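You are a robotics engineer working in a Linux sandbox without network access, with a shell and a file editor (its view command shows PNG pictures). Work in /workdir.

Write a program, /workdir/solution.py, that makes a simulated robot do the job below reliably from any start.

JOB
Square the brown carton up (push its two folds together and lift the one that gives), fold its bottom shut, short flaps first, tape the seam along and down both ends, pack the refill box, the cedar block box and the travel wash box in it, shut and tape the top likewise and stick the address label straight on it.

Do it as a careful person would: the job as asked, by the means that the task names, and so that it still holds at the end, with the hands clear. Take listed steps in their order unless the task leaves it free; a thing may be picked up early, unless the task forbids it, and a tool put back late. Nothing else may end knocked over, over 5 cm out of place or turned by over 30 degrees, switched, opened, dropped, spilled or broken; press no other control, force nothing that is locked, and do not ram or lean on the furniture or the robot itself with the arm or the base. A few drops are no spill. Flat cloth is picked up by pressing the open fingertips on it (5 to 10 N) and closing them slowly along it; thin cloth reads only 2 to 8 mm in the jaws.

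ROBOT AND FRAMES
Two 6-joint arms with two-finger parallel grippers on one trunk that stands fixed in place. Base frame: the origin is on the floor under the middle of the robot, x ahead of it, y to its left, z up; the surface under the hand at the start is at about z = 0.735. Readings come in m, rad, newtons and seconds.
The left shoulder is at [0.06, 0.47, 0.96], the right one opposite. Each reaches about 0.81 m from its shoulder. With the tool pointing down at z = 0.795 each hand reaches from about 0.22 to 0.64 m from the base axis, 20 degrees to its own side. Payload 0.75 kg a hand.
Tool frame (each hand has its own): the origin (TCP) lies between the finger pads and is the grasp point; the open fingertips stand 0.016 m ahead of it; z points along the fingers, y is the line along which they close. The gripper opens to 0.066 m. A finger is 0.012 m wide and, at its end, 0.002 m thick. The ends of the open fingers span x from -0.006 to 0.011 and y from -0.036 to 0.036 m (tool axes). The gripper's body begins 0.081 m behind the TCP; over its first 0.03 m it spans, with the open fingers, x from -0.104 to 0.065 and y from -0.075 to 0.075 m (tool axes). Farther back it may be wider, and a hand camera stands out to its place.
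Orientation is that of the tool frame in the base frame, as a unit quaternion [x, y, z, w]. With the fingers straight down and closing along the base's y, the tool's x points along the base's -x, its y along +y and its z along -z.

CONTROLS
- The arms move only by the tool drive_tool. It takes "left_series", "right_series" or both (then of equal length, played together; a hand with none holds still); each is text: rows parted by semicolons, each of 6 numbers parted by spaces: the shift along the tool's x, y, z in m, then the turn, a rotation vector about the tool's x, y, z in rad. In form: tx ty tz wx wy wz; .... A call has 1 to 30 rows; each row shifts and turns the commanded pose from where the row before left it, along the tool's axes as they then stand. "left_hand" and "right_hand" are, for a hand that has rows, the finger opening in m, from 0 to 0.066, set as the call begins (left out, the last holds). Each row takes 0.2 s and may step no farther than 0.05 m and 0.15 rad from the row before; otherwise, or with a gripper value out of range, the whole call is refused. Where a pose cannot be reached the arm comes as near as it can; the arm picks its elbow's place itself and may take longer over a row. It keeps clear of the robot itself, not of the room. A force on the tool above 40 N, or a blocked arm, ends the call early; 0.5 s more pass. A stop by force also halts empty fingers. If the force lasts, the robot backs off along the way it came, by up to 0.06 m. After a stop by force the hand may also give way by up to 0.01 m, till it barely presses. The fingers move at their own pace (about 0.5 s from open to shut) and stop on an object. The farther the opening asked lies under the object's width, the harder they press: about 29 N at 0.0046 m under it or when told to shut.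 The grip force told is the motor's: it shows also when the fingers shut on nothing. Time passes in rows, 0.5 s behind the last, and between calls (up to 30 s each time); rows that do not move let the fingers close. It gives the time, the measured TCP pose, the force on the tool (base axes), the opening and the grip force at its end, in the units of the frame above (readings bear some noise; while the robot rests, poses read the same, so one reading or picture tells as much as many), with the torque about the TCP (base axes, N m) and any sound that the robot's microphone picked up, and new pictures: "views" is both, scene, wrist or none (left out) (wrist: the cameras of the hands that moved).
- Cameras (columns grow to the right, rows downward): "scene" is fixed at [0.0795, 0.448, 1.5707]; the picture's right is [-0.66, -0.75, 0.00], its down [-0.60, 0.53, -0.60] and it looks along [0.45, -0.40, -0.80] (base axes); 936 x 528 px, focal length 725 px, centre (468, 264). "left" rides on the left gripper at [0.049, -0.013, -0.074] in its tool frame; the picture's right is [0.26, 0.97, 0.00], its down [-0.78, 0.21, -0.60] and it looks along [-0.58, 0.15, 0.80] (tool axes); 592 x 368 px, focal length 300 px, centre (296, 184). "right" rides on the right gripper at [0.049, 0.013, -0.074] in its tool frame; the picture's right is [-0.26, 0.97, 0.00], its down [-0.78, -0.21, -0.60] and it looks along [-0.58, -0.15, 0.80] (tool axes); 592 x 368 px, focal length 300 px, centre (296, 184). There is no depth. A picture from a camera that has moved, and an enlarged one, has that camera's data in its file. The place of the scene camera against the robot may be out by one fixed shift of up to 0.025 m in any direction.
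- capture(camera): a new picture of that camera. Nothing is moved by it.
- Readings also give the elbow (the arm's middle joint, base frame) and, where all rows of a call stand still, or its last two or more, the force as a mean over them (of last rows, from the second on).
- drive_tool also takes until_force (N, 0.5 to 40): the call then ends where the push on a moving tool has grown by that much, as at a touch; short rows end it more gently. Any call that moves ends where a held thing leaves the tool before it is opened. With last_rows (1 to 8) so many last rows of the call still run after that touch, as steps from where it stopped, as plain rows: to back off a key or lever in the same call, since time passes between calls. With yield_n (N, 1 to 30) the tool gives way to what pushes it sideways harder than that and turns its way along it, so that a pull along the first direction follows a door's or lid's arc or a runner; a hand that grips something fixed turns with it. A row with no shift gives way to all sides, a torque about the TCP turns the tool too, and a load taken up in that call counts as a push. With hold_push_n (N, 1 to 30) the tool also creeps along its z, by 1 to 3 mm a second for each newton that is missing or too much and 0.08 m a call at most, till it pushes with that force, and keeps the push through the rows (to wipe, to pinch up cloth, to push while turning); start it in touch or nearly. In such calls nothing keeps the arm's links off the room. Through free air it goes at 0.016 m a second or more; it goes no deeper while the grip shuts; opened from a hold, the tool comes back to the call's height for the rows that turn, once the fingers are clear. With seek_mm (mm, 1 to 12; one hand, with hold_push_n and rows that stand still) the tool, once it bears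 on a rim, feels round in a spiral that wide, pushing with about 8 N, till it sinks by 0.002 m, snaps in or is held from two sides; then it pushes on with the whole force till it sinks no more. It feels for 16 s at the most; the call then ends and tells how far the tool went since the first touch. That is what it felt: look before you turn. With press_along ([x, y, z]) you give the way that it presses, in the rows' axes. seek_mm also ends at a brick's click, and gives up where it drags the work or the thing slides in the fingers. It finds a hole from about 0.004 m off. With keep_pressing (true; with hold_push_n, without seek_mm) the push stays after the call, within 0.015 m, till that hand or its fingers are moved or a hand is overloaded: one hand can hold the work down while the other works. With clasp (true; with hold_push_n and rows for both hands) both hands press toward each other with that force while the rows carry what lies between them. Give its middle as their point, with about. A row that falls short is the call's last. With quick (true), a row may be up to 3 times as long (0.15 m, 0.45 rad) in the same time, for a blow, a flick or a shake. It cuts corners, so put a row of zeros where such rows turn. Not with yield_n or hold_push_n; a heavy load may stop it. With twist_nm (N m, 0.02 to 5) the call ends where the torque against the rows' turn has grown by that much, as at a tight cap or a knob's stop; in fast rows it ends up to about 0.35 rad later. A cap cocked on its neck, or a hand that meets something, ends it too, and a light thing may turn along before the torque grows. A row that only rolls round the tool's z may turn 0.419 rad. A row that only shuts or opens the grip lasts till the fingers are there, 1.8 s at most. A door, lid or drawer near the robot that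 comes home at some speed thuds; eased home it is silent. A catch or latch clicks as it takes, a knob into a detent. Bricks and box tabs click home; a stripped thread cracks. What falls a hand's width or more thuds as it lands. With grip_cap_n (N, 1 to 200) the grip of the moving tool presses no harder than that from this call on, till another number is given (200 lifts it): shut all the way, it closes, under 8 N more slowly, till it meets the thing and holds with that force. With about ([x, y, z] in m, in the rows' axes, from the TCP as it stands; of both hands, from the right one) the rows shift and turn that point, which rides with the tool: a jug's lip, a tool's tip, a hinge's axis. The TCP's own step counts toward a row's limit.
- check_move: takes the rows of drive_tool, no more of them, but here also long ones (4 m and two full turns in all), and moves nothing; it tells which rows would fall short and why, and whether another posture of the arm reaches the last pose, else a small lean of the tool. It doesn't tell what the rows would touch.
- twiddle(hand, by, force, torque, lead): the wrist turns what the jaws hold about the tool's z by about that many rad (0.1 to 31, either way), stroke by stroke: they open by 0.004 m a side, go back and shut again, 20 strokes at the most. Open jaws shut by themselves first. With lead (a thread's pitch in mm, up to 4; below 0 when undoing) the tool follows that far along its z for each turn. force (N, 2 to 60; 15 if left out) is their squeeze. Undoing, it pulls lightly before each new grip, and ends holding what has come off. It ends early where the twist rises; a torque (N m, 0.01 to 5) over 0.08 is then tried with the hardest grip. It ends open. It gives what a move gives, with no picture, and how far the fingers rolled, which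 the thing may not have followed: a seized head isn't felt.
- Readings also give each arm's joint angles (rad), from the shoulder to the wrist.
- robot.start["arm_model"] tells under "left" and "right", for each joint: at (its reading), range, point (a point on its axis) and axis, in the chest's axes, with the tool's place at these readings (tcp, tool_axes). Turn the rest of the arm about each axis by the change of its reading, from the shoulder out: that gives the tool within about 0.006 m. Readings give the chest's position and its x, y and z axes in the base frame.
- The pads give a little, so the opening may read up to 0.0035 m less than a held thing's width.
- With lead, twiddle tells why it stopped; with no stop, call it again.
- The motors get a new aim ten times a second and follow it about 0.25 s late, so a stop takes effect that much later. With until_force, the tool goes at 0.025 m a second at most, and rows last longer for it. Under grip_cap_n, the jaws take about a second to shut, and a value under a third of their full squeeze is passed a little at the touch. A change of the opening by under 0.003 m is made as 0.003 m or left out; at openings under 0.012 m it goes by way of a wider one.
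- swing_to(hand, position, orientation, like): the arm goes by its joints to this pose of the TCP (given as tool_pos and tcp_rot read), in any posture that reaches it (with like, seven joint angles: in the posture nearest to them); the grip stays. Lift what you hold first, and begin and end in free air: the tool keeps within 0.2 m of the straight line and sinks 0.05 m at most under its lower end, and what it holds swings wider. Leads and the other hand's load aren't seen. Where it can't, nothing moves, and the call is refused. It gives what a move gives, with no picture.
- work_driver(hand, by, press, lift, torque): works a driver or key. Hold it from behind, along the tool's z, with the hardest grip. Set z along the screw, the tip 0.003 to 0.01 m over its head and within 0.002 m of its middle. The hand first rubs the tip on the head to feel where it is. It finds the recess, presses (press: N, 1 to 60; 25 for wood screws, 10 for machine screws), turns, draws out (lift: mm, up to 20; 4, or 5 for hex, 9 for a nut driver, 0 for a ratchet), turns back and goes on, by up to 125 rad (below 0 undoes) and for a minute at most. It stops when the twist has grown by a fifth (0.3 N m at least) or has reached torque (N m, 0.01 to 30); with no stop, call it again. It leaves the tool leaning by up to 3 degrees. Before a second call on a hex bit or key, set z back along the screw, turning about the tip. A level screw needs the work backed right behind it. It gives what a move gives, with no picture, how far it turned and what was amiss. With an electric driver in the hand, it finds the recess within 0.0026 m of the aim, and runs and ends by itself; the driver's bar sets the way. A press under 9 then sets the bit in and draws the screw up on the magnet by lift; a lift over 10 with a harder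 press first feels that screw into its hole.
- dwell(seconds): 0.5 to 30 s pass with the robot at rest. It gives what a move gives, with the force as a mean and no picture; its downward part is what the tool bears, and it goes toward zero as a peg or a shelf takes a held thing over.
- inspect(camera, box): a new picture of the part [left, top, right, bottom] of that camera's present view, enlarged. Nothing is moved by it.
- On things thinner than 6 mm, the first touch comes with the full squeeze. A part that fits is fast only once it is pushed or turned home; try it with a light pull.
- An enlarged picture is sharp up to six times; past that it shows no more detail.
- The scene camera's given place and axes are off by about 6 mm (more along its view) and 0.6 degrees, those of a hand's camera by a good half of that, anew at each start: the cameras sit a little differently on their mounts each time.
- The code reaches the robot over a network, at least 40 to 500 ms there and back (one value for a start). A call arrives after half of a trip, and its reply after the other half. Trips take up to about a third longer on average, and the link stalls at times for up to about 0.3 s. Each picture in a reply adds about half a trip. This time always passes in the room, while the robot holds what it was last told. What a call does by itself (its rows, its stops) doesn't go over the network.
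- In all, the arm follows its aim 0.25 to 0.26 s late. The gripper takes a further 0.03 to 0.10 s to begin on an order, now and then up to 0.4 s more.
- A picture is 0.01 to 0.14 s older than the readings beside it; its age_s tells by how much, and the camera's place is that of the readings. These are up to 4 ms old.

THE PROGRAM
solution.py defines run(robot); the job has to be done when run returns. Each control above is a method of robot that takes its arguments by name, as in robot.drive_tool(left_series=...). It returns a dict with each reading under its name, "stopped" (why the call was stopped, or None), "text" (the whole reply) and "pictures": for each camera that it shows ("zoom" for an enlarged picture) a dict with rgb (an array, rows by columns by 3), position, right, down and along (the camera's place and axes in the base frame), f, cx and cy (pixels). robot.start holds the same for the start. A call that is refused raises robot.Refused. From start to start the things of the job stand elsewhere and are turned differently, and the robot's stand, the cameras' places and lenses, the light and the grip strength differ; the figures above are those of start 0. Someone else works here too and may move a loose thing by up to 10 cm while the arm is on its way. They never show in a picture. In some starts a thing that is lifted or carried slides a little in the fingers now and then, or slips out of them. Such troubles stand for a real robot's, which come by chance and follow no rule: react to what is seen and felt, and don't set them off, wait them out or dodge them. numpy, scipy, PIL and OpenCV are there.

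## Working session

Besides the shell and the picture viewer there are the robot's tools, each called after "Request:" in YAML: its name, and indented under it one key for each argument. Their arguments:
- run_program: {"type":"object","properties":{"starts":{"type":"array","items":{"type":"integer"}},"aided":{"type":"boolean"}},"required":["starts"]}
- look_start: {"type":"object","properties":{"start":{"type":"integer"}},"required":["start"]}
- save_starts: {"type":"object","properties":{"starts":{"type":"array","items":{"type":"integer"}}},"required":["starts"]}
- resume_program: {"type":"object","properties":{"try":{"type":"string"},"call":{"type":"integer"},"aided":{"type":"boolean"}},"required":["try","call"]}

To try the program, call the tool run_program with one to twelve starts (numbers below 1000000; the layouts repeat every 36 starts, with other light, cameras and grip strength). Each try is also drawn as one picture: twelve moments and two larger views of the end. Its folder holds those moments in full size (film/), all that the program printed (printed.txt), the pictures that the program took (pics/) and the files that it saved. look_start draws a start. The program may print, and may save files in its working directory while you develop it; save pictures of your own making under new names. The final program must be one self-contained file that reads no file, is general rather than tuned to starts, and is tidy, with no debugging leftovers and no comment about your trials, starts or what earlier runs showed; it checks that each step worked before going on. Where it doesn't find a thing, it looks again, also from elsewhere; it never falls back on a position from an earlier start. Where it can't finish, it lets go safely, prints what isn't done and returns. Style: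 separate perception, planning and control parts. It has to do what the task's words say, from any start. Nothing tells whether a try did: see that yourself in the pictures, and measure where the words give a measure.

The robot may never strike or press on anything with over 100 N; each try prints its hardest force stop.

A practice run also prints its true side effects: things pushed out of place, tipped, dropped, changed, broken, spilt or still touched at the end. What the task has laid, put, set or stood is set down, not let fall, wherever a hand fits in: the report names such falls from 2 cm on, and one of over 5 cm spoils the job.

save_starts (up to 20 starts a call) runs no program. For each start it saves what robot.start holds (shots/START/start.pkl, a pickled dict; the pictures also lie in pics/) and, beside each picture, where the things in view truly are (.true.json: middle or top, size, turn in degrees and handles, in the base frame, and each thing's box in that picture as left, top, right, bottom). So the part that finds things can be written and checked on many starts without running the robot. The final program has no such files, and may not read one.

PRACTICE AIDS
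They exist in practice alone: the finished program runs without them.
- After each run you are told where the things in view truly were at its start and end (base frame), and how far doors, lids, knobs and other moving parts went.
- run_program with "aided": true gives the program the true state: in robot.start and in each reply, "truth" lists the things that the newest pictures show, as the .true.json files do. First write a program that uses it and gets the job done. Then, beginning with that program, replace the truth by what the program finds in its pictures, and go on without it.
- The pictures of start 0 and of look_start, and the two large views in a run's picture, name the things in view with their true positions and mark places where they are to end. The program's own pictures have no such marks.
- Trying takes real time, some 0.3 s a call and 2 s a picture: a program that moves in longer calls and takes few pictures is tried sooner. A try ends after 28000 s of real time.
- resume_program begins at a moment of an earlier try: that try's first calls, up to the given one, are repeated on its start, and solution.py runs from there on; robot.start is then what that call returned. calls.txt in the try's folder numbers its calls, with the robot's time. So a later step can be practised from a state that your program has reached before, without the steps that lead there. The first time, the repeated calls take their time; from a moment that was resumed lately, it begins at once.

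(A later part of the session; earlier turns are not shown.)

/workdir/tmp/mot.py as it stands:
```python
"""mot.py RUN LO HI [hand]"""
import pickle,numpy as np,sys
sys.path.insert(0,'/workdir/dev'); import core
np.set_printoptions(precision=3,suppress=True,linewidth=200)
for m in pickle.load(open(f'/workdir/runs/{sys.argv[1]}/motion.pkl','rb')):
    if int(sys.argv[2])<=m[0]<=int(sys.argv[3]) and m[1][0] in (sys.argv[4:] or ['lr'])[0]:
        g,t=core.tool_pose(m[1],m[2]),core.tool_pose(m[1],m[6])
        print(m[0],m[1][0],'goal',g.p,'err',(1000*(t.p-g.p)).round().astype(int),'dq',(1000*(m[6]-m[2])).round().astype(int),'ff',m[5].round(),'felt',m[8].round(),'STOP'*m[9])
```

Request:
run_program:
  starts: [284,285,361,367,378,396,401,402,405,407,408,410]
  aided: true

```text
start 284: the program ran to its end; ended at 322 s after 226 calls; force stops 0; side effects: none; picture: runs/101_start284/film.png
truly, at the start (base frame, m): brown carton middle [0.321, 0.062, 0.737], turned -68.0 degrees; refill box middle [0.307, 0.405, 0.755], turned -79.0 degrees; brown carton inside top [0.266, 0.039, 0.814], turned -68.0 degrees; cedar block box middle [0.597, 0.28, 0.75], turned 175.0 degrees; travel wash box middle [0.564, 0.072, 0.752], turned 167.0 degrees; address label middle [0.507, -0.379, 0.81], turned -77.0 degrees; brown carton back wall middle [0.377, -0.077, 0.746], turned to 178.0 degrees (shut 90.0, open 0.0); brown carton back bottom flap middle [0.281, -0.116, 0.746], turned to 0.1 degrees (shut 90.0, open 0.0); brown carton back top flap middle [0.474, -0.038, 0.746], turned to 0.0 degrees (shut 90.0, open 0.0); brown carton left top flap middle [0.4, 0.132, 0.744], turned to 0.0 degrees (shut 90.0, open 0.0); brown carton front bottom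 flap middle [0.225, 0.023, 0.737], turned to 0.0 degrees (shut 90.0, open 0.0); brown carton left wall middle [0.308, 0.095, 0.744], turned to 2.0 degrees (shut 90.0, open 0.0); brown carton left bottom flap middle [0.215, 0.057, 0.744], turned to 0.0 degrees (shut 90.0, open 0.0); brown carton front top flap middle [0.417, 0.101, 0.737], turned to 0.0 degrees (shut 90.0, open 0.0); red tape gun middle [0.346, -0.354, 0.764], turned -75.0 degrees; label feeder middle [0.533, -0.373, 0.772], turned -77.0 degrees
truly, at the end (base frame, m): brown carton middle [0.323, 0.063, 0.737], turned -69.0 degrees; travel wash box middle [0.447, 0.32, 0.752], turned 180.0 degrees; address label middle [0.507, -0.379, 0.81], turned -77.0 degrees; red tape gun middle [0.346, -0.354, 0.764], turned -75.0 degrees
truly, parts that move: brown carton back wall turns from 90 (shut) to 0 (open) degrees: 178 at the start, 178 to 178 on the way, 178 at the end; brown carton back bottom flap turns from 90 (shut) to 0 (open) degrees: 0.1 at the start, 0.1 to 0.4 on the way, 0.4 at the end; brown carton back top flap turns from 90 (shut) to 0 (open) degrees: 0 at the start, 0 to 0 on the way, 0 at the end; brown carton left top flap turns from 90 (shut) to 0 (open) degrees: 0 at the start, 0 to 0 on the way, 0 at the end; brown carton front bottom flap turns from 90 (shut) to 0 (open) degrees: 0 at the start, 0 to 0 on the way, -0 at the end; brown carton left wall turns from 90 (shut) to 0 (open) degrees: 2 at the start, 2 to 2 on the way, 2 at the end; brown carton left bottom flap turns from 90 (shut) to 0 (open) degrees: 0 at the start, 0 to 0 on the way, 0 at the end; brown carton front top flap turns from 90 (shut) to 0 (open) degrees: 0 at the start, 0 to 0 on the way, -0 at the end
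Setback: the hand found nothing to touch.
TROUBLE step 2 call 81 the hand found nothing to touch
Setback: the hand found nothing to touch.
TROUBLE step 2 call 116 the hand found nothing to touch
Setback: the hand found nothing to touch.
TROUBLE step 2 call 151 the hand found nothing to touch
Setback: the hand found nothing to touch.
TROUBLE step 2 call 185 the hand found nothing to touch
Setback: the hand found nothing to touch.
TROUBLE step 2 call 219 the hand found nothing to touch
FAILED 2 square the carton up the hand found nothing to touch

start 285: the program ran to its end; ended at 1254 s after 862 calls; force stops 0; side effects: none; picture: runs/101_start285/film.png
truly, at the start (base frame, m): refill box middle [0.342, 0.215, 0.755], turned -178.0 degrees; brown carton inside top [0.332, 0.0, 0.814], turned -76.0 degrees; cedar block box middle [0.48, 0.305, 0.75], turned 27.0 degrees; travel wash box middle [0.584, 0.281, 0.752], turned -88.0 degrees; address label middle [0.578, -0.317, 0.81], turned -60.0 degrees; brown carton back bottom flap middle [0.325, -0.156, 0.746], turned to 0.1 degrees (shut 90.0, open 0.0); brown carton back wall middle [0.426, -0.131, 0.746], turned to 178.0 degrees (shut 90.0, open 0.0); brown carton front bottom flap middle [0.289, -0.011, 0.737], turned to 0.0 degrees (shut 90.0, open 0.0); brown carton left bottom flap middle [0.284, 0.024, 0.744], turned to 0.0 degrees (shut 90.0, open 0.0); brown carton left wall middle [0.381, 0.049, 0.744], turned to 2.0 degrees (shut 90.0, open 0.0); brown carton left top flap middle [0.478, 0.073, 0.744], turned to 0.0 degrees (shut 90.0, open 0.0); brown carton back top flap middle [0.527, -0.106, 0.746], turned to 0.0 degrees (shut 90.0, open 0.0); brown carton front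 top flap middle [0.491, 0.039, 0.737], turned to 0.0 degrees (shut 90.0, open 0.0); label feeder middle [0.6, -0.304, 0.772], turned -60.0 degrees; red tape gun middle [0.389, -0.405, 0.764], turned -73.0 degrees
truly, at the end (base frame, m): brown carton middle [0.31, -0.065, 0.802], turned 149.0 degrees; address label middle [0.331, -0.027, 0.87], turned 59.0 degrees; red tape gun middle [0.387, -0.406, 0.764], turned -73.0 degrees
truly, parts that move: brown carton back bottom flap turns from 90 (shut) to 0 (open) degrees: 0.1 at the start, -9.8 to 90.4 on the way, 90.1 at the end; brown carton back wall turns from 90 (shut) to 0 (open) degrees: 178 at the start, 45 to 178 on the way, 92.6 at the end; brown carton front bottom flap turns from 90 (shut) to 0 (open) degrees: 0 at the start, -3.2 to 90.4 on the way, 90.1 at the end; brown carton left bottom flap turns from 90 (shut) to 0 (open) degrees: 0 at the start, 0 to 158.7 on the way, 89.8 at the end; brown carton left wall turns from 90 (shut) to 0 (open) degrees: 2 at the start, 2 to 135 on the way, 87.4 at the end; brown carton left top flap turns from 90 (shut) to 0 (open) degrees: 0 at the start, 0 to 158 on the way, 92.8 at the end; brown carton back top flap turns from 90 (shut) to 0 (open) degrees: 0 at the start, -1.3 to 90.4 on the way, 90.3 at the end; brown carton front top flap turns from 90 (shut) to 0 (open) degrees: 0 at the start, -4.3 to 90.4 on the way, 90.4 at the end
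ALL DONE

start 361: the program ran to its end; ended at 1468 s after 881 calls; force stops 0; side effects: none; picture: runs/101_start361/film.png
truly, at the start (base frame, m): refill box middle [0.334, 0.327, 0.755], turned 2.0 degrees; brown carton inside top [0.363, 0.083, 0.813], turned -59.0 degrees; cedar block box middle [0.446, 0.408, 0.75], turned 69.0 degrees; travel wash box middle [0.589, 0.246, 0.752], turned -179.0 degrees; address label middle [0.614, -0.292, 0.81], turned -104.0 degrees; brown carton back bottom flap middle [0.402, -0.069, 0.746], turned to 0.0 degrees (shut 90.0, open 0.0); brown carton left top flap middle [0.483, 0.194, 0.743], turned to 0.0 degrees (shut 90.0, open 0.0); brown carton front bottom flap middle [0.325, 0.06, 0.737], turned to 0.0 degrees (shut 90.0, open 0.0); brown carton back wall middle [0.491, -0.016, 0.746], turned to 178.0 degrees (shut 90.0, open 0.0); brown carton left bottom flap middle [0.311, 0.092, 0.743], turned to 0.0 degrees (shut 90.0, open 0.0); brown carton front top flap middle [0.504, 0.166, 0.737], turned to 0.0 degrees (shut 90.0, open 0.0); brown carton left wall middle [0.397, 0.143, 0.743], turned to 2.0 degrees (shut 90.0, open 0.0); brown carton back top flap middle [0.58, 0.037, 0.746], turned to 0.0 degrees (shut 90.0, open 0.0); red tape gun middle [0.429, -0.348, 0.764], turned -72.0 degrees; label feeder middle [0.639, -0.298, 0.772], turned -104.0 degrees
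truly, at the end (base frame, m): brown carton middle [0.31, -0.061, 0.802], turned 147.0 degrees; address label middle [0.334, -0.022, 0.87], turned 56.0 degrees; red tape gun middle [0.43, -0.347, 0.764], turned -72.0 degrees
truly, parts that move: brown carton back bottom flap turns from 90 (shut) to 0 (open) degrees: 0 at the start, -10.1 to 90.4 on the way, 90.1 at the end; brown carton left top flap turns from 90 (shut) to 0 (open) degrees: 0 at the start, 0 to 157.5 on the way, 93 at the end; brown carton front bottom flap turns from 90 (shut) to 0 (open) degrees: 0 at the start, -2.2 to 90.6 on the way, 90 at the end; brown carton back wall turns from 90 (shut) to 0 (open) degrees: 178 at the start, 45 to 178 on the way, 92.6 at the end; brown carton left bottom flap turns from 90 (shut) to 0 (open) degrees: 0 at the start, 0 to 158.7 on the way, 89.8 at the end; brown carton front top flap turns from 90 (shut) to 0 (open) degrees: 0 at the start, -6.7 to 90.4 on the way, 90.4 at the end; brown carton left wall turns from 90 (shut) to 0 (open) degrees: 2 at the start, 2 to 135 on the way, 87.4 at the end; brown carton back top flap turns from 90 (shut) to 0 (open) degrees: 0 at the start, -2 to 90.4 on the way, 90.3 at the end
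ALL DONE

start 367: the program ran to its end; ended at 2090 s after 1094 calls; force stops 0; side effects: none; picture: runs/101_start367/film.png
truly, at the start (base frame, m): brown carton middle [0.451, -0.023, 0.737], turned -115.0 degrees; refill box middle [0.34, 0.256, 0.755], turned -158.0 degrees; brown carton inside top [0.397, 0.002, 0.813], turned -115.0 degrees; cedar block box middle [0.551, 0.169, 0.75], turned -77.0 degrees; travel wash box middle [0.469, 0.323, 0.752], turned -28.0 degrees; address label middle [0.681, -0.37, 0.81], turned -81.0 degrees; brown carton left bottom flap middle [0.375, 0.051, 0.743], turned to 0.0 degrees (shut 90.0, open 0.0); brown carton back bottom flap middle [0.293, -0.115, 0.746], turned to 0.0 degrees (shut 90.0, open 0.0); brown carton back wall middle [0.387, -0.159, 0.746], turned to 178.0 degrees (shut 90.0, open 0.0); brown carton front bottom flap middle [0.357, 0.021, 0.737], turned to 0.0 degrees (shut 90.0, open 0.0); brown carton left wall middle [0.466, 0.008, 0.743], turned to 2.0 degrees (shut 90.0, open 0.0); brown carton back top flap middle [0.481, -0.203, 0.746], turned to 0.0 degrees (shut 90.0, open 0.0); brown carton left top flap middle [0.556, -0.034, 0.743], turned to 0.0 degrees (shut 90.0, open 0.0); brown carton front top flap middle [0.545, -0.068, 0.737], turned to 0.0 degrees (shut 90.0, open 0.0); red tape gun middle [0.451, -0.433, 0.764], turned -75.0 degrees; carton leaflet middle [0.767, 0.015, 0.868], turned -109.0 degrees
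truly, at the end (base frame, m): brown carton middle [0.318, -0.067, 0.802], turned 147.0 degrees; address label middle [0.346, -0.029, 0.87], turned 56.0 degrees; red tape gun middle [0.451, -0.436, 0.764], turned -75.0 degrees
truly, parts that move: brown carton left bottom flap turns from 90 (shut) to 0 (open) degrees: 0 at the start, 0 to 158.9 on the way, 89.8 at the end; brown carton back bottom flap turns from 90 (shut) to 0 (open) degrees: 0 at the start, -8.4 to 90.5 on the way, 90 at the end; brown carton back wall turns from 90 (shut) to 0 (open) degrees: 178 at the start, 45 to 178 on the way, 92.5 at the end; brown carton front bottom flap turns from 90 (shut) to 0 (open) degrees: 0 at the start, -1.7 to 90.4 on the way, 90.1 at the end; brown carton left wall turns from 90 (shut) to 0 (open) degrees: 2 at the start, 2 to 135 on the way, 87.5 at the end; brown carton back top flap turns from 90 (shut) to 0 (open) degrees: 0 at the start, -1.5 to 90.4 on the way, 90.3 at the end; brown carton left top flap turns from 90 (shut) to 0 (open) degrees: 0 at the start, 0 to 157.7 on the way, 92.2 at the end; brown carton front top flap turns from 90 (shut) to 0 (open) degrees: 0 at the start, -5.2 to 90.4 on the way, 90.3 at the end
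Setback: the travel wash box slipped out of the hand.
TROUBLE step 8 call 612 the travel wash box slipped out of the hand
Setback: the travel wash box slipped out of the hand.
TROUBLE step 8 call 668 the travel wash box slipped out of the hand
ALL DONE

start 378: the program ran to its end; ended at 1308 s after 874 calls; force stops 0; side effects: none; picture: runs/101_start378/film.png
truly, at the start (base frame, m): brown carton middle [0.43, 0.067, 0.737], turned -91.0 degrees; refill box middle [0.335, 0.24, 0.755], turned 161.0 degrees; brown carton inside top [0.37, 0.068, 0.813], turned -91.0 degrees; cedar block box middle [0.472, 0.239, 0.75], turned 98.0 degrees; travel wash box middle [0.537, 0.355, 0.752], turned 81.0 degrees; address label middle [0.58, -0.292, 0.81], turned -67.0 degrees; brown carton back bottom flap middle [0.324, -0.082, 0.746], turned to 0.0 degrees (shut 90.0, open 0.0); brown carton back wall middle [0.428, -0.083, 0.746], turned to 178.0 degrees (shut 90.0, open 0.0); brown carton front bottom flap middle [0.326, 0.068, 0.737], turned to 0.0 degrees (shut 90.0, open 0.0); brown carton left bottom flap middle [0.33, 0.103, 0.743], turned to 0.0 degrees (shut 90.0, open 0.0); brown carton left wall middle [0.43, 0.102, 0.743], turned to 2.0 degrees (shut 90.0, open 0.0); brown carton back top flap middle [0.532, -0.084, 0.746], turned to 0.0 degrees (shut 90.0, open 0.0); brown carton left top flap middle [0.53, 0.101, 0.743], turned to 0.0 degrees (shut 90.0, open 0.0); brown carton front top flap middle [0.533, 0.066, 0.737], turned to 0.0 degrees (shut 90.0, open 0.0)
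truly, at the end (base frame, m): brown carton middle [0.317, -0.069, 0.802], turned 148.0 degrees; address label middle [0.343, -0.029, 0.87], turned 57.0 degrees; red tape gun middle [0.397, -0.391, 0.764], turned -77.0 degrees
truly, parts that move: brown carton back bottom flap turns from 90 (shut) to 0 (open) degrees: 0 at the start, -10.2 to 90.5 on the way, 90 at the end; brown carton back wall turns from 90 (shut) to 0 (open) degrees: 178 at the start, 45 to 178 on the way, 92.6 at the end; brown carton front bottom flap turns from 90 (shut) to 0 (open) degrees: 0 at the start, -3.8 to 90.4 on the way, 90 at the end; brown carton left bottom flap turns from 90 (shut) to 0 (open) degrees: 0 at the start, 0 to 160 on the way, 89.8 at the end; brown carton left wall turns from 90 (shut) to 0 (open) degrees: 2 at the start, 2 to 135 on the way, 87.4 at the end; brown carton back top flap turns from 90 (shut) to 0 (open) degrees: 0 at the start, -1.2 to 90.3 on the way, 90.3 at the end; brown carton left top flap turns from 90 (shut) to 0 (open) degrees: 0 at the start, 0 to 155.9 on the way, 90.2 at the end; brown carton front top flap turns from 90 (shut) to 0 (open) degrees: 0 at the start, -5.9 to 90.3 on the way, 90.3 at the end
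Setback: the gun slipped out of the hand.
TROUBLE step 11 call 754 the gun slipped out of the hand
ALL DONE

start 396: the program ran to its end; ended at 1576 s after 858 calls; force stops 0; side effects: none; picture: runs/101_start396/film.png
truly, at the start (base frame, m): brown carton middle [0.451, 0.082, 0.737], turned -119.0 degrees; refill box middle [0.324, 0.323, 0.755], turned -74.0 degrees; brown carton inside top [0.398, 0.11, 0.814], turned -119.0 degrees; cedar block box middle [0.498, 0.309, 0.75], turned 7.0 degrees; travel wash box middle [0.688, 0.302, 0.752], turned 102.0 degrees; address label middle [0.596, -0.307, 0.81], turned -113.0 degrees; brown carton back wall middle [0.379, -0.049, 0.746], turned to 178.0 degrees (shut 90.0, open 0.0); brown carton back bottom flap middle [0.288, 0.0, 0.746], turned to 0.0 degrees (shut 90.0, open 0.0); brown carton back top flap middle [0.47, -0.099, 0.746], turned to 0.0 degrees (shut 90.0, open 0.0); brown carton front bottom flap middle [0.36, 0.132, 0.737], turned to 0.0 degrees (shut 90.0, open 0.0); brown carton left bottom flap middle [0.38, 0.161, 0.744], turned to 0.0 degrees (shut 90.0, open 0.0); brown carton left wall middle [0.468, 0.113, 0.744], turned to 2.0 degrees (shut 90.0, open 0.0); brown carton front top flap middle [0.542, 0.032, 0.737], turned to 0.0 degrees (shut 90.0, open 0.0); brown carton left top flap middle [0.555, 0.065, 0.744], turned to 0.0 degrees (shut 90.0, open 0.0); red tape gun middle [0.407, -0.299, 0.764], turned -75.0 degrees; carton leaflet middle [0.747, 0.006, 0.868], turned -93.0 degrees
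truly, at the end (base frame, m): brown carton middle [0.318, -0.076, 0.802], turned 145.0 degrees; address label middle [0.346, -0.038, 0.87], turned 55.0 degrees; red tape gun middle [0.393, -0.302, 0.764], turned -70.0 degrees
truly, parts that move: brown carton back wall turns from 90 (shut) to 0 (open) degrees: 178 at the start, 45 to 178 on the way, 92.4 at the end; brown carton back bottom flap turns from 90 (shut) to 0 (open) degrees: 0 at the start, -10.1 to 90.5 on the way, 90.1 at the end; brown carton back top flap turns from 90 (shut) to 0 (open) degrees: 0 at the start, -1.7 to 90.3 on the way, 90.2 at the end; brown carton front bottom flap turns from 90 (shut) to 0 (open) degrees: 0 at the start, -1.9 to 90.5 on the way, 90.1 at the end; brown carton left bottom flap turns from 90 (shut) to 0 (open) degrees: 0 at the start, 0 to 158 on the way, 89.8 at the end; brown carton left wall turns from 90 (shut) to 0 (open) degrees: 2 at the start, 2 to 135 on the way, 87.6 at the end; brown carton front top flap turns from 90 (shut) to 0 (open) degrees: 0 at the start, -4.5 to 90.5 on the way, 90.4 at the end; brown carton left top flap turns from 90 (shut) to 0 (open) degrees: 0 at the start, 0 to 158.9 on the way, 93.9 at the end
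ALL DONE

start 401: the program ran to its end; ended at 1265 s after 810 calls; force stops 0; side effects: none; picture: runs/101_start401/film.png
truly, at the start (base frame, m): brown carton middle [0.415, -0.023, 0.737], turned -72.0 degrees; refill box middle [0.394, 0.371, 0.755], turned 20.0 degrees; brown carton inside top [0.358, -0.041, 0.813], turned -72.0 degrees; cedar block box middle [0.527, 0.172, 0.75], turned 64.0 degrees; travel wash box middle [0.322, 0.2, 0.752], turned 141.0 degrees; address label middle [0.664, -0.396, 0.81], turned -69.0 degrees; brown carton back bottom flap middle [0.363, -0.198, 0.746], turned to 0.0 degrees (shut 90.0, open 0.0); brown carton front bottom flap middle [0.316, -0.055, 0.737], turned to 0.0 degrees (shut 90.0, open 0.0); brown carton left bottom flap middle [0.309, -0.021, 0.743], turned to 0.0 degrees (shut 90.0, open 0.0); brown carton back wall middle [0.462, -0.165, 0.746], turned to 178.0 degrees (shut 90.0, open 0.0); brown carton left wall middle [0.404, 0.011, 0.743], turned to 2.0 degrees (shut 90.0, open 0.0); brown carton left top flap middle [0.499, 0.042, 0.743], turned to 0.0 degrees (shut 90.0, open 0.0); brown carton back top flap middle [0.56, -0.133, 0.746], turned to 0.0 degrees (shut 90.0, open 0.0); brown carton front top flap middle [0.514, 0.01, 0.737], turned to 0.0 degrees (shut 90.0, open 0.0); red tape gun middle [0.431, -0.437, 0.764], turned -49.0 degrees
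truly, at the end (base frame, m): brown carton middle [0.313, -0.066, 0.802], turned 145.0 degrees; address label middle [0.338, -0.032, 0.87], turned 55.0 degrees; red tape gun middle [0.431, -0.436, 0.764], turned -49.0 degrees
truly, parts that move: brown carton back bottom flap turns from 90 (shut) to 0 (open) degrees: 0 at the start, -10.2 to 90.5 on the way, 90 at the end; brown carton front bottom flap turns from 90 (shut) to 0 (open) degrees: 0 at the start, -3.6 to 90.4 on the way, 90 at the end; brown carton left bottom flap turns from 90 (shut) to 0 (open) degrees: 0 at the start, 0 to 158.2 on the way, 89.8 at the end; brown carton back wall turns from 90 (shut) to 0 (open) degrees: 178 at the start, 45 to 178 on the way, 92.4 at the end; brown carton left wall turns from 90 (shut) to 0 (open) degrees: 2 at the start, 2 to 135 on the way, 87.6 at the end; brown carton left top flap turns from 90 (shut) to 0 (open) degrees: 0 at the start, 0 to 159.3 on the way, 92.5 at the end; brown carton back top flap turns from 90 (shut) to 0 (open) degrees: 0 at the start, -1.8 to 90.4 on the way, 90.3 at the end; brown carton front top flap turns from 90 (shut) to 0 (open) degrees: 0 at the start, -5.3 to 90.4 on the way, 90.4 at the end
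ALL DONE

start 402: the program ran to its end; ended at 1404 s after 846 calls; force stops 0; side effects: none; picture: runs/101_start402/film.png
truly, at the start (base frame, m): brown carton middle [0.354, 0.109, 0.737], turned -103.0 degrees; refill box middle [0.293, 0.401, 0.755], turned -87.0 degrees; brown carton inside top [0.296, 0.123, 0.813], turned -103.0 degrees; cedar block box middle [0.543, 0.263, 0.75], turned 95.0 degrees; travel wash box middle [0.43, 0.377, 0.752], turned 159.0 degrees; address label middle [0.509, -0.293, 0.81], turned -91.0 degrees; brown carton back wall middle [0.319, -0.037, 0.746], turned to 178.0 degrees (shut 90.0, open 0.0); brown carton back bottom flap middle [0.218, -0.013, 0.746], turned to 0.0 degrees (shut 90.0, open 0.0); brown carton back top flap middle [0.42, -0.06, 0.746], turned to 0.0 degrees (shut 90.0, open 0.0); brown carton front bottom flap middle [0.252, 0.133, 0.737], turned to 0.0 degrees (shut 90.0, open 0.0); brown carton left wall middle [0.362, 0.144, 0.743], turned to 2.0 degrees (shut 90.0, open 0.0); brown carton left bottom flap middle [0.264, 0.166, 0.743], turned to 0.0 degrees (shut 90.0, open 0.0); brown carton front top flap middle [0.455, 0.086, 0.737], turned to 0.0 degrees (shut 90.0, open 0.0); brown carton left top flap middle [0.459, 0.121, 0.743], turned to 0.0 degrees (shut 90.0, open 0.0)
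truly, at the end (base frame, m): brown carton middle [0.31, -0.071, 0.802], turned 145.0 degrees; address label middle [0.338, -0.032, 0.87], turned 54.0 degrees; red tape gun middle [0.333, -0.398, 0.764], turned -88.0 degrees
truly, parts that move: brown carton back wall turns from 90 (shut) to 0 (open) degrees: 178 at the start, 45 to 178 on the way, 92.6 at the end; brown carton back bottom flap turns from 90 (shut) to 0 (open) degrees: 0 at the start, -9.6 to 90.5 on the way, 90.1 at the end; brown carton back top flap turns from 90 (shut) to 0 (open) degrees: 0 at the start, -1.1 to 90.1 on the way, 90 at the end; brown carton front bottom flap turns from 90 (shut) to 0 (open) degrees: 0 at the start, -2.8 to 90.5 on the way, 90.1 at the end; brown carton left wall turns from 90 (shut) to 0 (open) degrees: 2 at the start, 2 to 135 on the way, 87.4 at the end; brown carton left bottom flap turns from 90 (shut) to 0 (open) degrees: 0 at the start, 0 to 159.2 on the way, 89.8 at the end; brown carton front top flap turns from 90 (shut) to 0 (open) degrees: 0 at the start, -6.6 to 90.4 on the way, 90.4 at the end; brown carton left top flap turns from 90 (shut) to 0 (open) degrees: 0 at the start, 0 to 158.3 on the way, 93.2 at the end
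ALL DONE

start 405: the program ran to its end; ended at 1314 s after 845 calls; force stops 0; side effects: none; picture: runs/101_start405/film.png
truly, at the start (base frame, m): brown carton middle [0.385, 0.047, 0.737], turned -93.0 degrees; refill box middle [0.444, 0.247, 0.755], turned 175.0 degrees; brown carton inside top [0.325, 0.05, 0.813], turned -93.0 degrees; cedar block box middle [0.427, 0.439, 0.75], turned 134.0 degrees; travel wash box middle [0.322, 0.285, 0.752], turned 150.0 degrees; address label middle [0.548, -0.342, 0.81], turned -88.0 degrees; brown carton back wall middle [0.376, -0.103, 0.746], turned to 178.0 degrees (shut 90.0, open 0.0); brown carton back bottom flap middle [0.273, -0.097, 0.746], turned to 0.0 degrees (shut 90.0, open 0.0); brown carton left wall middle [0.386, 0.082, 0.743], turned to 2.0 degrees (shut 90.0, open 0.0); brown carton front bottom flap middle [0.281, 0.052, 0.737], turned to 0.0 degrees (shut 90.0, open 0.0); brown carton back top flap middle [0.48, -0.109, 0.746], turned to 0.0 degrees (shut 90.0, open 0.0); brown carton left bottom flap middle [0.287, 0.087, 0.743], turned to 0.0 degrees (shut 90.0, open 0.0); brown carton front top flap middle [0.488, 0.041, 0.737], turned to 0.0 degrees (shut 90.0, open 0.0); brown carton left top flap middle [0.486, 0.076, 0.743], turned to 0.0 degrees (shut 90.0, open 0.0); carton leaflet middle [0.688, 0.028, 0.868], turned -97.0 degrees; label feeder middle [0.574, -0.341, 0.772], turned -88.0 degrees
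truly, at the end (base frame, m): brown carton middle [0.312, -0.071, 0.802], turned 146.0 degrees; address label middle [0.336, -0.032, 0.87], turned 55.0 degrees; red tape gun middle [0.382, -0.41, 0.764], turned -74.0 degrees
truly, parts that move: brown carton back wall turns from 90 (shut) to 0 (open) degrees: 178 at the start, 45 to 178 on the way, 92.6 at the end; brown carton back bottom flap turns from 90 (shut) to 0 (open) degrees: 0 at the start, -8.5 to 90.4 on the way, 90 at the end; brown carton left wall turns from 90 (shut) to 0 (open) degrees: 2 at the start, 2 to 135 on the way, 87.4 at the end; brown carton front bottom flap turns from 90 (shut) to 0 (open) degrees: 0 at the start, -3.2 to 90.4 on the way, 90 at the end; brown carton back top flap turns from 90 (shut) to 0 (open) degrees: 0 at the start, -0.7 to 90.3 on the way, 90.3 at the end; brown carton left bottom flap turns from 90 (shut) to 0 (open) degrees: 0 at the start, 0 to 158.5 on the way, 89.8 at the end; brown carton front top flap turns from 90 (shut) to 0 (open) degrees: 0 at the start, -5.7 to 90.4 on the way, 90.3 at the end; brown carton left top flap turns from 90 (shut) to 0 (open) degrees: 0 at the start, 0 to 156.6 on the way, 90 at the end
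ALL DONE

start 407: the program ran to its end; ended at 1385 s after 852 calls; force stops 0; side effects: none; picture: runs/101_start407/film.png
truly, at the start (base frame, m): brown carton middle [0.368, 0.098, 0.737], turned -70.0 degrees; refill box middle [0.388, 0.4, 0.755], turned 19.0 degrees; brown carton inside top [0.313, 0.077, 0.813], turned -70.0 degrees; cedar block box middle [0.407, 0.317, 0.75], turned 179.0 degrees; travel wash box middle [0.511, 0.4, 0.752], turned 124.0 degrees; address label middle [0.616, -0.343, 0.81], turned -60.0 degrees; brown carton back bottom flap middle [0.323, -0.079, 0.746], turned to 0.0 degrees (shut 90.0, open 0.0); brown carton left top flap middle [0.45, 0.165, 0.743], turned to 0.0 degrees (shut 90.0, open 0.0); brown carton front bottom flap middle [0.271, 0.061, 0.737], turned to 0.0 degrees (shut 90.0, open 0.0); brown carton back wall middle [0.421, -0.043, 0.746], turned to 178.0 degrees (shut 90.0, open 0.0); brown carton left bottom flap middle [0.263, 0.096, 0.743], turned to 0.0 degrees (shut 90.0, open 0.0); brown carton left wall middle [0.356, 0.131, 0.743], turned to 2.0 degrees (shut 90.0, open 0.0); brown carton front top flap middle [0.466, 0.134, 0.737], turned to 0.0 degrees (shut 90.0, open 0.0); brown carton back top flap middle [0.518, -0.007, 0.746], turned to 0.0 degrees (shut 90.0, open 0.0)
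truly, at the end (base frame, m): brown carton middle [0.325, -0.069, 0.802], turned 149.0 degrees; address label middle [0.348, -0.033, 0.87], turned 59.0 degrees; red tape gun middle [0.414, -0.408, 0.764], turned -75.0 degrees
truly, parts that move: brown carton back bottom flap turns from 90 (shut) to 0 (open) degrees: 0 at the start, -10 to 90.4 on the way, 90.1 at the end; brown carton left top flap turns from 90 (shut) to 0 (open) degrees: 0 at the start, 0 to 158.6 on the way, 92.4 at the end; brown carton front bottom flap turns from 90 (shut) to 0 (open) degrees: 0 at the start, -3.5 to 90.4 on the way, 90 at the end; brown carton back wall turns from 90 (shut) to 0 (open) degrees: 178 at the start, 45 to 178 on the way, 92.6 at the end; brown carton left bottom flap turns from 90 (shut) to 0 (open) degrees: 0 at the start, 0 to 157.7 on the way, 89.8 at the end; brown carton left wall turns from 90 (shut) to 0 (open) degrees: 2 at the start, 2 to 135 on the way, 87.4 at the end; brown carton front top flap turns from 90 (shut) to 0 (open) degrees: 0 at the start, -6.2 to 90.4 on the way, 90.3 at the end; brown carton back top flap turns from 90 (shut) to 0 (open) degrees: 0 at the start, -1.9 to 90.4 on the way, 90.3 at the end
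ALL DONE

start 408: the program ran to its end; ended at 902 s after 585 calls; force stops 0; side effects: none; picture: runs/101_start408/film.png
truly, at the start (base frame, m): brown carton middle [0.385, 0.07, 0.737], turned -90.0 degrees; refill box middle [0.483, 0.286, 0.755], turned -103.0 degrees; brown carton inside top [0.325, 0.07, 0.813], turned -90.0 degrees; cedar block box middle [0.595, 0.218, 0.75], turned 50.0 degrees; travel wash box middle [0.579, 0.007, 0.752], turned -69.0 degrees; address label middle [0.515, -0.325, 0.81], turned -90.0 degrees; brown carton left wall middle [0.385, 0.105, 0.743], turned to 2.0 degrees (shut 90.0, open 0.0); brown carton left bottom flap middle [0.285, 0.105, 0.743], turned to 0.0 degrees (shut 90.0, open 0.0); brown carton back wall middle [0.385, -0.08, 0.746], turned to 178.0 degrees (shut 90.0, open 0.0); brown carton back bottom flap middle [0.281, -0.08, 0.746], turned to 0.0 degrees (shut 90.0, open 0.0); brown carton left top flap middle [0.485, 0.105, 0.743], turned to 0.0 degrees (shut 90.0, open 0.0); brown carton front bottom flap middle [0.281, 0.07, 0.737], turned to 0.0 degrees (shut 90.0, open 0.0); brown carton front top flap middle [0.489, 0.07, 0.737], turned to 0.0 degrees (shut 90.0, open 0.0); brown carton back top flap middle [0.489, -0.08, 0.746], turned to 0.0 degrees (shut 90.0, open 0.0); red tape gun middle [0.333, -0.365, 0.764], turned -70.0 degrees; label feeder middle [0.541, -0.325, 0.772], turned -90.0 degrees
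truly, at the end (base frame, m): brown carton middle [0.301, -0.105, 0.876], turned -35.0 degrees; refill box middle [0.504, 0.32, 0.755], turned -105.0 degrees; brown carton inside top [0.345, -0.042, 0.936], turned -35.0 degrees; cedar block box middle [0.595, 0.218, 0.75], turned 50.0 degrees; travel wash box middle [0.384, 0.343, 0.752], turned -76.0 degrees; address label middle [0.515, -0.325, 0.81], turned -90.0 degrees; red tape gun middle [0.28, -0.388, 0.764], turned -64.0 degrees
truly, parts that move: brown carton left wall turns from 90 (shut) to 0 (open) degrees: 2 at the start, 2 to 135 on the way, 87.8 at the end; brown carton left bottom flap turns from 90 (shut) to 0 (open) degrees: 0 at the start, 0 to 158.2 on the way, 91.1 at the end; brown carton back wall turns from 90 (shut) to 0 (open) degrees: 178 at the start, 45 to 178 on the way, 92.2 at the end; brown carton back bottom flap turns from 90 (shut) to 0 (open) degrees: 0 at the start, -10.6 to 90.4 on the way, 90.4 at the end; brown carton left top flap turns from 90 (shut) to 0 (open) degrees: 0 at the start, 0 to 0 on the way, 0 at the end; brown carton front bottom flap turns from 90 (shut) to 0 (open) degrees: 0 at the start, -3 to 90.4 on the way, 90.3 at the end; brown carton front top flap turns from 90 (shut) to 0 (open) degrees: 0 at the start, -0.1 to 2 on the way, 1.6 at the end; brown carton back top flap turns from 90 (shut) to 0 (open) degrees: 0 at the start, -1.6 to 2.1 on the way, 0.5 at the end
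Setback: the gun slipped out of the hand.
TROUBLE step 6 call 516 the gun slipped out of the hand
Setback: the tape gun lies out of reach.
TROUBLE step 6 call 544 the tape gun lies out of reach
Setback: the tape gun lies out of reach.
TROUBLE step 6 call 557 the tape gun lies out of reach
Setback: the tape gun lies out of reach.
TROUBLE step 6 call 569 the tape gun lies out of reach
Setback: the tape gun lies out of reach.
TROUBLE step 6 call 581 the tape gun lies out of reach
FAILED 6 tape the bottom the tape gun lies out of reach

start 410: the program ran to its end; ended at 1394 s after 941 calls; force stops 0; side effects: none; picture: runs/101_start410/film.png
truly, at the start (base frame, m): refill box middle [0.678, 0.352, 0.755], turned -62.0 degrees; brown carton inside top [0.412, 0.092, 0.813], turned -105.0 degrees; cedar block box middle [0.338, 0.386, 0.75], turned 121.0 degrees; travel wash box middle [0.447, 0.276, 0.752], turned -38.0 degrees; address label middle [0.697, -0.269, 0.81], turned -88.0 degrees; brown carton back bottom flap middle [0.33, -0.041, 0.746], turned to 0.0 degrees (shut 90.0, open 0.0); brown carton left bottom flap middle [0.382, 0.136, 0.743], turned to 0.0 degrees (shut 90.0, open 0.0); brown carton right bottom flap middle [0.324, -0.076, 0.739], turned to -0.0 degrees (shut 90.0, open 0.0); brown carton front bottom flap middle [0.369, 0.103, 0.737], turned to 0.0 degrees (shut 90.0, open 0.0); brown carton left wall middle [0.478, 0.11, 0.743], turned to 2.0 degrees (shut 90.0, open 0.0); brown carton back wall middle [0.43, -0.069, 0.746], turned to 178.0 degrees (shut 90.0, open 0.0); brown carton right wall middle [0.421, -0.103, 0.739], turned to 2.0 degrees (shut 90.0, open 0.0); brown carton left top flap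 middle [0.575, 0.084, 0.743], turned to 0.0 degrees (shut 90.0, open 0.0); brown carton back top flap middle [0.53, -0.096, 0.746], turned to 0.0 degrees (shut 90.0, open 0.0); brown carton right top flap middle [0.517, -0.129, 0.739], turned to -0.0 degrees (shut 90.0, open 0.0); brown carton front top flap middle [0.569, 0.049, 0.737], turned to 0.0 degrees (shut 90.0, open 0.0)
truly, at the end (base frame, m): brown carton middle [0.316, -0.068, 0.802], turned 148.0 degrees; address label middle [0.342, -0.03, 0.87], turned 57.0 degrees
truly, parts that move: brown carton back bottom flap turns from 90 (shut) to 0 (open) degrees: 0 at the start, -9.4 to 90.4 on the way, 90.1 at the end; brown carton left bottom flap turns from 90 (shut) to 0 (open) degrees: 0 at the start, 0 to 158 on the way, 89.8 at the end; brown carton right bottom flap turns from 90 (shut) to 0 (open) degrees: -0 at the start, -0 to 158.9 on the way, 89.7 at the end; brown carton front bottom flap turns from 90 (shut) to 0 (open) degrees: 0 at the start, -4.2 to 90.4 on the way, 90.1 at the end; brown carton left wall turns from 90 (shut) to 0 (open) degrees: 2 at the start, 2 to 135 on the way, 87.7 at the end; brown carton back wall turns from 90 (shut) to 0 (open) degrees: 178 at the start, 45 to 178 on the way, 92.3 at the end; brown carton right wall turns from 90 (shut) to 0 (open) degrees: 2 at the start, 2 to 135 on the way, 87.7 at the end; brown carton left top flap turns from 90 (shut) to 0 (open) degrees: 0 at the start, 0 to 158.3 on the way, 91.7 at the end
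Setback: the gun slipped out of the hand.
TROUBLE step 6 call 300 the gun slipped out of the hand
ALL DONE
```

```bash
cd /workdir
grep -n "" runs/101_start284/log.txt | sed -n 30,58p | cut -c1-200; python3 tmp/mot.py 101_start284 62 82 | grep " l " | cut -c1-200; ls runs/101_start284/pics | grep png | sort -n | sed -n 14,24p
```

```text
30:62   see r fla 0.83(-1 -1 0)
31:66   lag -1.2 1.9 -0.0 2.1 
32:67   lag 0.6 1.8 -1.0 1.1 
33:68   lag 2.5 1.4 -1.3 2.4 
34:69   lag 3.7 1.4 -1.5 2.9 
35:70   lag 5.5 2.2 0.4 5.8 
36:71   lag 7.4 1.4 2.3 10.5 
37:72   lag 9.3 1.8 2.2 12 
38:73   lag 11.3 2 2.2 12.4 
39:74   lag 13.2 1.1 2.2 12 
40:75   lag 15.2 1.7 2.2 13.2 
41:76   lag 17.2 2 2.2 12.7 
42:77   lag 19.1 1.3 2.2 12.2 
43:78   lag 21.1 2 2.2 12.1 
44:79   lag 23.0 300.0 2.2 11.7 
45:80   lag 24.9 0.9 2.2 12.7 
46:TROUBLE 81 step 2 the hand found nothing to touch ['square_up', 'draw_carton_near', 'touch_down']
47:88   after C[0.322, 0.062, 0.737] y-68 t0 []
48:88 restore 0 True [342.8 -354.0 -1.31] [342.2 -353.8 -1.31] 
49:91   see l fla 0.85(-2 1 -1)
50:97   see r fla 0.73(-1 -1 -0)
51:101   lag -1.0 1.1 2.2 1.3 
52:102   lag 0.2 1.7 1.6 1.7 
53:103   lag 2.0 2.6 1.1 2.3 
54:104   lag 3.9 1.5 1.5 2.8 
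55:105   lag 5.8 2 1.3 1.3 
56:106   lag 7.7 1.5 2.5 4.8 
57:107   lag 9.7 1 4.3 10 
58:108   lag 11.6 1.5 6.3 14.4 
66 l goal [0.248 0.116 0.769] err [ 0  3 -1] dq [-2 -1  9 -7 -4 11] ff [0. 0. 0.] felt [0. 0. 2.] 
67 l goal [0.248 0.116 0.767] err [0 3 1] dq [-2 -6  8 -7  1 11] ff [0. 0. 0.] felt [0. 0. 2.] 
68 l goal [0.248 0.116 0.765] err [0 3 3] dq [ -2 -11   9  -7   6  12] ff [0. 0. 0.] felt [ 1. -1.  1.] 
69 l goal [0.248 0.116 0.763] err [0 4 4] dq [ -2 -15  10 -11  10  15] ff [0. 0. 0.] felt [-0.  0.  1.] 
70 l goal [0.248 0.116 0.761] err [0 4 6] dq [ -2 -20  10 -11  15  15] ff [0. 0. 0.] felt [-0.  0.  2.] 
71 l goal [0.248 0.116 0.759] err [0 4 7] dq [ -2 -25  10 -11  20  15] ff [0. 0. 0.] felt [0. 0. 1.] 
72 l goal [0.248 0.116 0.757] err [0 4 9] dq [ -2 -31  10 -11  25  16] ff [0. 0. 0.] felt [0. 0. 2.] 
73 l goal [0.248 0.116 0.755] err [ 0  4 11] dq [ -2 -36  11 -11  30  15] ff [0. 0. 0.] felt [-0.  1.  2.] 
74 l goal [0.248 0.116 0.753] err [ 0  4 13] dq [ -2 -42  11 -11  35  15] ff [0. 0. 0.] felt [-0. -0.  1.] 
75 l goal [0.248 0.116 0.751] err [ 0  4 15] dq [ -1 -47  11 -11  41  16] ff [0. 0. 0.] felt [-1.  2.  2.] 
76 l goal [0.247 0.116 0.749] err [ 0  4 17] dq [ -2 -52  10  -9  49  14] ff [0. 0. 0.] felt [-0.  0.  2.] 
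77 l goal [0.247 0.116 0.747] err [ 0  4 19] dq [ -2 -57  10  -9  53  14] ff [0. 0. 0.] felt [-0.  2.  1.] 
78 l goal [0.247 0.116 0.745] err [ 0  4 21] dq [ -2 -63  11  -9  58  14] ff [0. 0. 0.] felt [-0.  0.  2.] 
79 l goal [0.247 0.116 0.743] err [ 0  4 23] dq [ -2 -68  11  -9  63  14] ff [0. 0. 0.] felt [0. 0. 0.] 
80 l goal [0.247 0.116 0.741] err [ 0  4 25] dq [ -2 -74  12  -9  68  14] ff [0. 0. 0.] felt [0. 1. 1.] 
81 l goal [0.247 0.116 0.739] err [ 0  4 27] dq [ -2 -80  13  -9  73  14] ff [0. 0. 0.] felt [-0. -0.  2.] 
82 l goal [0.247 0.116 0.739] err [ 0  4 27] dq [ -1 -79  13  -9  73  14] ff [0. 0. 0.] felt [0. 0. 1.] 
045_scene.png
049_left.png
067_left.png
071_left.png
077_right.png
107_scene.png
110_left.png
117_right.png
147_scene.png
150_left.png
157_right.png
```

```bash
cd /workdir && grep -v "  roll\|  lag" runs/101_start408/log.txt | tail -62 | cut -c1-220; sed -n 187,246p src/e_poses.py; sed -n 55,68p src/e_poses.py
```

```text
304   see l hel 0.63
304 held gun 2 [1.5 -0.6 -2.1 -16.3 48.8 -10.7] [1.1 1.8 2.4 14.4 13.3 18.3] 
308   see l car 0.81(-4 1 0) [88 48 92 48 86]
316   see l car 0.86(-4 1 0) [88 89 91 89 91]
317 held [-13.2 2.1 -1.1] [-0.0 -0.6 0.0] bbf=90 btf=1 fbf=90 lbf=91 lw=88 rbf=93
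317   seam [-1.25 -188.5 -81.0 -55.3 35.6 60.2] [0.528 63.8 -73.2] 
   !! 372 heard: snap
374 tape 17 1 C[0.3, -0.103, 0.876] y-35 t90 bbf=90 btf=1 fbf=90 lbf=91 lw=88 rbf=93
387   see r gun 0.85(-2 3 0)
391   see r car 0.85(-3 4 -0) [88 79 91 83 91]
395   see r car 0.96(-5 0 0) [88 80 91 69 91]
395 taped 80 68.9 -9 -9 -9 -9 -9 -9 -70 24 89 123 163 -9 177 -9 169 -9 169 
399   see l car 0.77(-3 -1 0) [87 80 91 91 91]
402   see l car 0.89(-5 1 0) [88 80 91 92 91]
402 taped 80 92 179 187 189 191 190 193 190 -9 -9 -9 -9 215 -9 209 -9 204 -9 
406   see r car 0.91 [88 80 91 83 91]
409   see r car 0.96(-5 -0 0) [88 80 91 71 91]
409 taped 80 71 -9 -9 -9 -9 -9 -9 -74 40 99 130 167 -9 172 -9 166 -9 169 
413   see l car 0.80(-3 -0 1) [87 80 91 89 85]
416   see l car 0.88(-5 1 0) [88 80 88 93 91]
416 taped 80 93.3 188 192 194 190 192 190 -9 -9 -9 -9 -9 224 -9 214 -9 211 -9 
419   see l car 0.87(-5 1 0) [88 90 91 90 91]
422   see r gun 0.75(-2 4 0)
427 gun 21.7 [1.4 1.3 -1.8] 
436   see l car 0.83(-5 1 0) [88 90 91 90 91]
436   see l hel 0.62
436 held gun 1 [8.9 -0.1 0.0 -7.8 -3.7 -3.9] [1.3 1.8 1.8 17.1 7.3 31.7] 
439   see l car 0.83(-4 1 0) [88 90 91 90 91]
439   see l hel 0.63
439 held gun 2 [7.8 -0.8 0.2 -5.6 -4.1 -4.7] [1.0 1.5 1.6 16.4 6.2 12.0] 
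442   see l car 0.86(-4 1 0) [88 90 91 90 91]
448   see l car 0.81(-4 2 0) [88 89 91 89 91]
449 held [-16.8 -0.7 -1.1] [0.0 -2.4 0.0] bbf=90 btf=-1 fbf=90 lbf=91 lw=88
   !! 480 heard: snap, rip
   !! 489 heard: snap
510 tape 7 2 C[0.3, -0.104, 0.876] y-35 t90 bbf=90 fbf=90 lbf=91 lw=88
   STOP 515 stopped in row 6 (right hand): the held thing left the tool; the commanded pose is now the
TROUBLE 516 step 6 the gun slipped out of the hand ['tape', 'run_tape', 'put_gun_back', 'lay_gun', 'move']
521   after C[0.301, -0.105, 0.876] y-35 t90 [('red tape gun', [0.28, -0.388, 0.764], -64.0, 0)]
524   see r car 0.83(-4 0 1) [87 89 91 89 91]
529   see l car 0.79(-4 0 1) [87 89 91 89 91]
534   guess 0 0.70 [ 277 -389  -63    1    0    1] | 3 0.42 [ 270 -393  -58   -5   11   -7] T ([0.28, -0.388, 0.764], -64.0, 0)
544   guess 0 0.53 [ 277 -388  -63   -1    0    2] | 3 0.20 [ 261 -382  -58   -1   -5   -3] T ([0.28, -0.388, 0.764], -64.0, 0)
544 restore 0 True [277.1 -388.3 -1.1] [326.8 -366.8 -1.21] 
TROUBLE 544 step 6 the tape gun lies out of reach ['look_again', 'restore_gun', 'rehang_gun', 'hang_holds']
549   after C[0.301, -0.105, 0.876] y-35 t90 []
552   see r car 0.89(-3 0 1) [88 89 91 89 91]
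556   see l car 0.77(-3 1 1) [88 89 91 89 91]
557 restore 0 True [277.1 -388.3 -1.1] [326.8 -366.8 -1.21] 
TROUBLE 557 step 6 the tape gun lies out of reach ['look_again', 'restore_gun', 'rehang_gun', 'hang_holds']
561   after C[0.301, -0.105, 0.876] y-35 t90 []
564   see r car 0.94(-3 1 1) [88 89 91 89 91]
568   see l car 0.89(-3 1 1) [88 89 91 89 91]
569 restore 0 True [277.1 -388.3 -1.1] [326.8 -366.8 -1.21] 
TROUBLE 569 step 6 the tape gun lies out of reach ['look_again', 'restore_gun', 'rehang_gun', 'hang_holds']
573   after C[0.301, -0.105, 0.876] y-35 t90 []
576   see r car 0.84(-3 1 1) [87 89 91 89 91]
580   see l car 0.84(-3 0 1) [87 89 91 89 91]
581 restore 0 True [277.1 -388.3 -1.1] [326.8 -366.8 -1.21] 
TROUBLE 581 step 6 the tape gun lies out of reach ['look_again', 'restore_gun', 'rehang_gun', 'hang_holds']
585   after C[0.301, -0.105, 0.876] y-35 t90 []
FAILED 6 tape the bottom the tape gun lies out of reach
    def others(self, *names):
        return [self.world.corners(name) for name in sorted(self.world.known.difference(names))]

    def gun_place(self, home):
        """The place nearest to its home where the gun can be taken beside the standing carton."""
        stance = "upright" if self.world.carton.stance == "upright" else "bottom up"
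        obstacles = self.planner.obstacles(["gun", "carton"]) + [Site(WORK_SPOT[stance], stance).solid()]
        gun, others = tape_gun(), self.others("gun", "carton", "flat carton")
        shifts = itertools.product(np.arange(-0.06, 0.061, 0.01), np.arange(-0.1, 0.011, 0.01),
                                   np.radians(np.arange(-15, 16, 5)))
        for shift in sorted(shifts, key=lambda shift: np.linalg.norm(vec(1, 1, 0.15) * shift)):
            state = home + shift
            corners, moved = gun.corners(state), np.linalg.norm(shift) > 1e-3
            if moved and (corners[:, 0].min() < TABLE_NEAR_EDGE or corners[:, 1].min() < -0.67
                          or min(footprint_gap(corners, other) for other in others) < 0.02):
                continue
            if self.planner.can_take("right", gun_grasp(gun.pose(state)), 0.055, obstacles[1:], 0.015):
                return state
        return home

    def can_take_gun(self):
        """Whether the gun lies so that it can be taken in the way in which it is used."""
        gun, pose = self.world.things["gun"], gun_grasp(self.world.place("gun"))
        return gun.level and gun.rest == 0 and all(
            self.planner.can_take("right", shifted(pose, lift * Z), 0.055, self.planner.obstacles(["gun"])[1:], 0.008)
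            for lift in (0, 0.06, 0.17))

    def hang_holds(self, place):
        """The hold for lifting the fallen gun by its handle's end, the lift, and the hold for laying it at a place."""
        obstacles, gun = self.planner.obstacles(["gun"]), self.world.things["gun"]
        here, there = gun.own_axes(self.estimate["gun"]), tape_gun().own_axes(place)
        leans, inward = (0, 15, -15, 30, -30, 45, -45), unit(flat(SHOULDER["right"] - here.p))

        def free(poses):
            joints = np.array([postures("right", pose)[0] for pose in poses])
            return np.abs(np.diff(joints, axis=0)).max() < 1.5 and all(
                self.planner.can_take("right", pose, 0.05, obstacles) for pose in poses)

        for pull, lean, side in itertools.product((0, 0.08, 0.16), leans, (1, -1)):
            take, lift = Hang(lean, side), 0.34 * Z + pull * inward
            if free([shifted(hang_grasp(here, take), share * lift) for share in np.linspace(0, 1, 5)]):
                for lay in (Hang(lean, side * np.sign(here.R[2, 2])) for lean in leans):
                    if free([shifted(hang_grasp(there, lay, 90), 0.05 * Z)]
                            + [hang_grasp(there, lay, angle) for angle in range(90, -1, -18)]):
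                        return take, lift, lay
        raise Failed("the tape gun lies out of reach")

    def toppling(self):
        """The hand, and its poses, for pushing the gun over from its edge; onto its proper side if there is room."""
        gun = self.world.things["gun"].own_axes(self.estimate["gun"])
        obstacles, top = self.planner.obstacles(["gun"]), gun.p + gun.R @ GUN_ROLL + 0.028 * Z
        for side, hand, lean, slew in itertools.product((-1, 1), HANDS[::-1], (0, 20, 40), (0, 0.8, -0.8, 1.6, -1.6)):
            way = side * unit(flat(gun.R[:, 2]))
            orientation = slanted(heading(bearing(top - SHOULDER[hand]) + slew), lean)
            poses = [tips_at(top + along * way + lift * Z, orientation)
                     for along, lift in ((-0.06, 0.08), (-0.06, 0), (0.035, 0), (0.02, 0.08))]
            if all(self.planner.can_take(hand, pose, 0, obstacles) for pose in poses) and all(
                    footprint_gap(self.world.corners("gun") + 0.07 * way, other) > 0 for other in self.others("gun")):
                return hand, poses
        raise Failed("the tape gun stands where it cannot be pushed over")
def gun_grasp(place, lean=35):
    """The tool's pose on the handle of the lying gun."""
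    forward = place.R[:, 0]
    pointing = swing(-Z, forward, lean)
    return Pose(place.p + place.R @ vec(-0.058, -0.017, GUN_HEIGHT) + 0.008 * pointing, frame(pointing, forward))


def hang_grasp(gun, hold, raised=0):
    """The tool's pose on the end of the handle of a gun with these axes, which is raised about its other end."""
    forward = unit(flat(gun.R[:, 0]))
    arc = HANG_LENGTH * (swing(-forward, Z, raised) + forward) + GUN_HEIGHT * (swing(Z, forward, raised) - Z)
    return Pose(gun.p + gun.R @ HANG_POINT + arc, frame(swing(-Z, forward, hold.lean), hold.side * forward))
```

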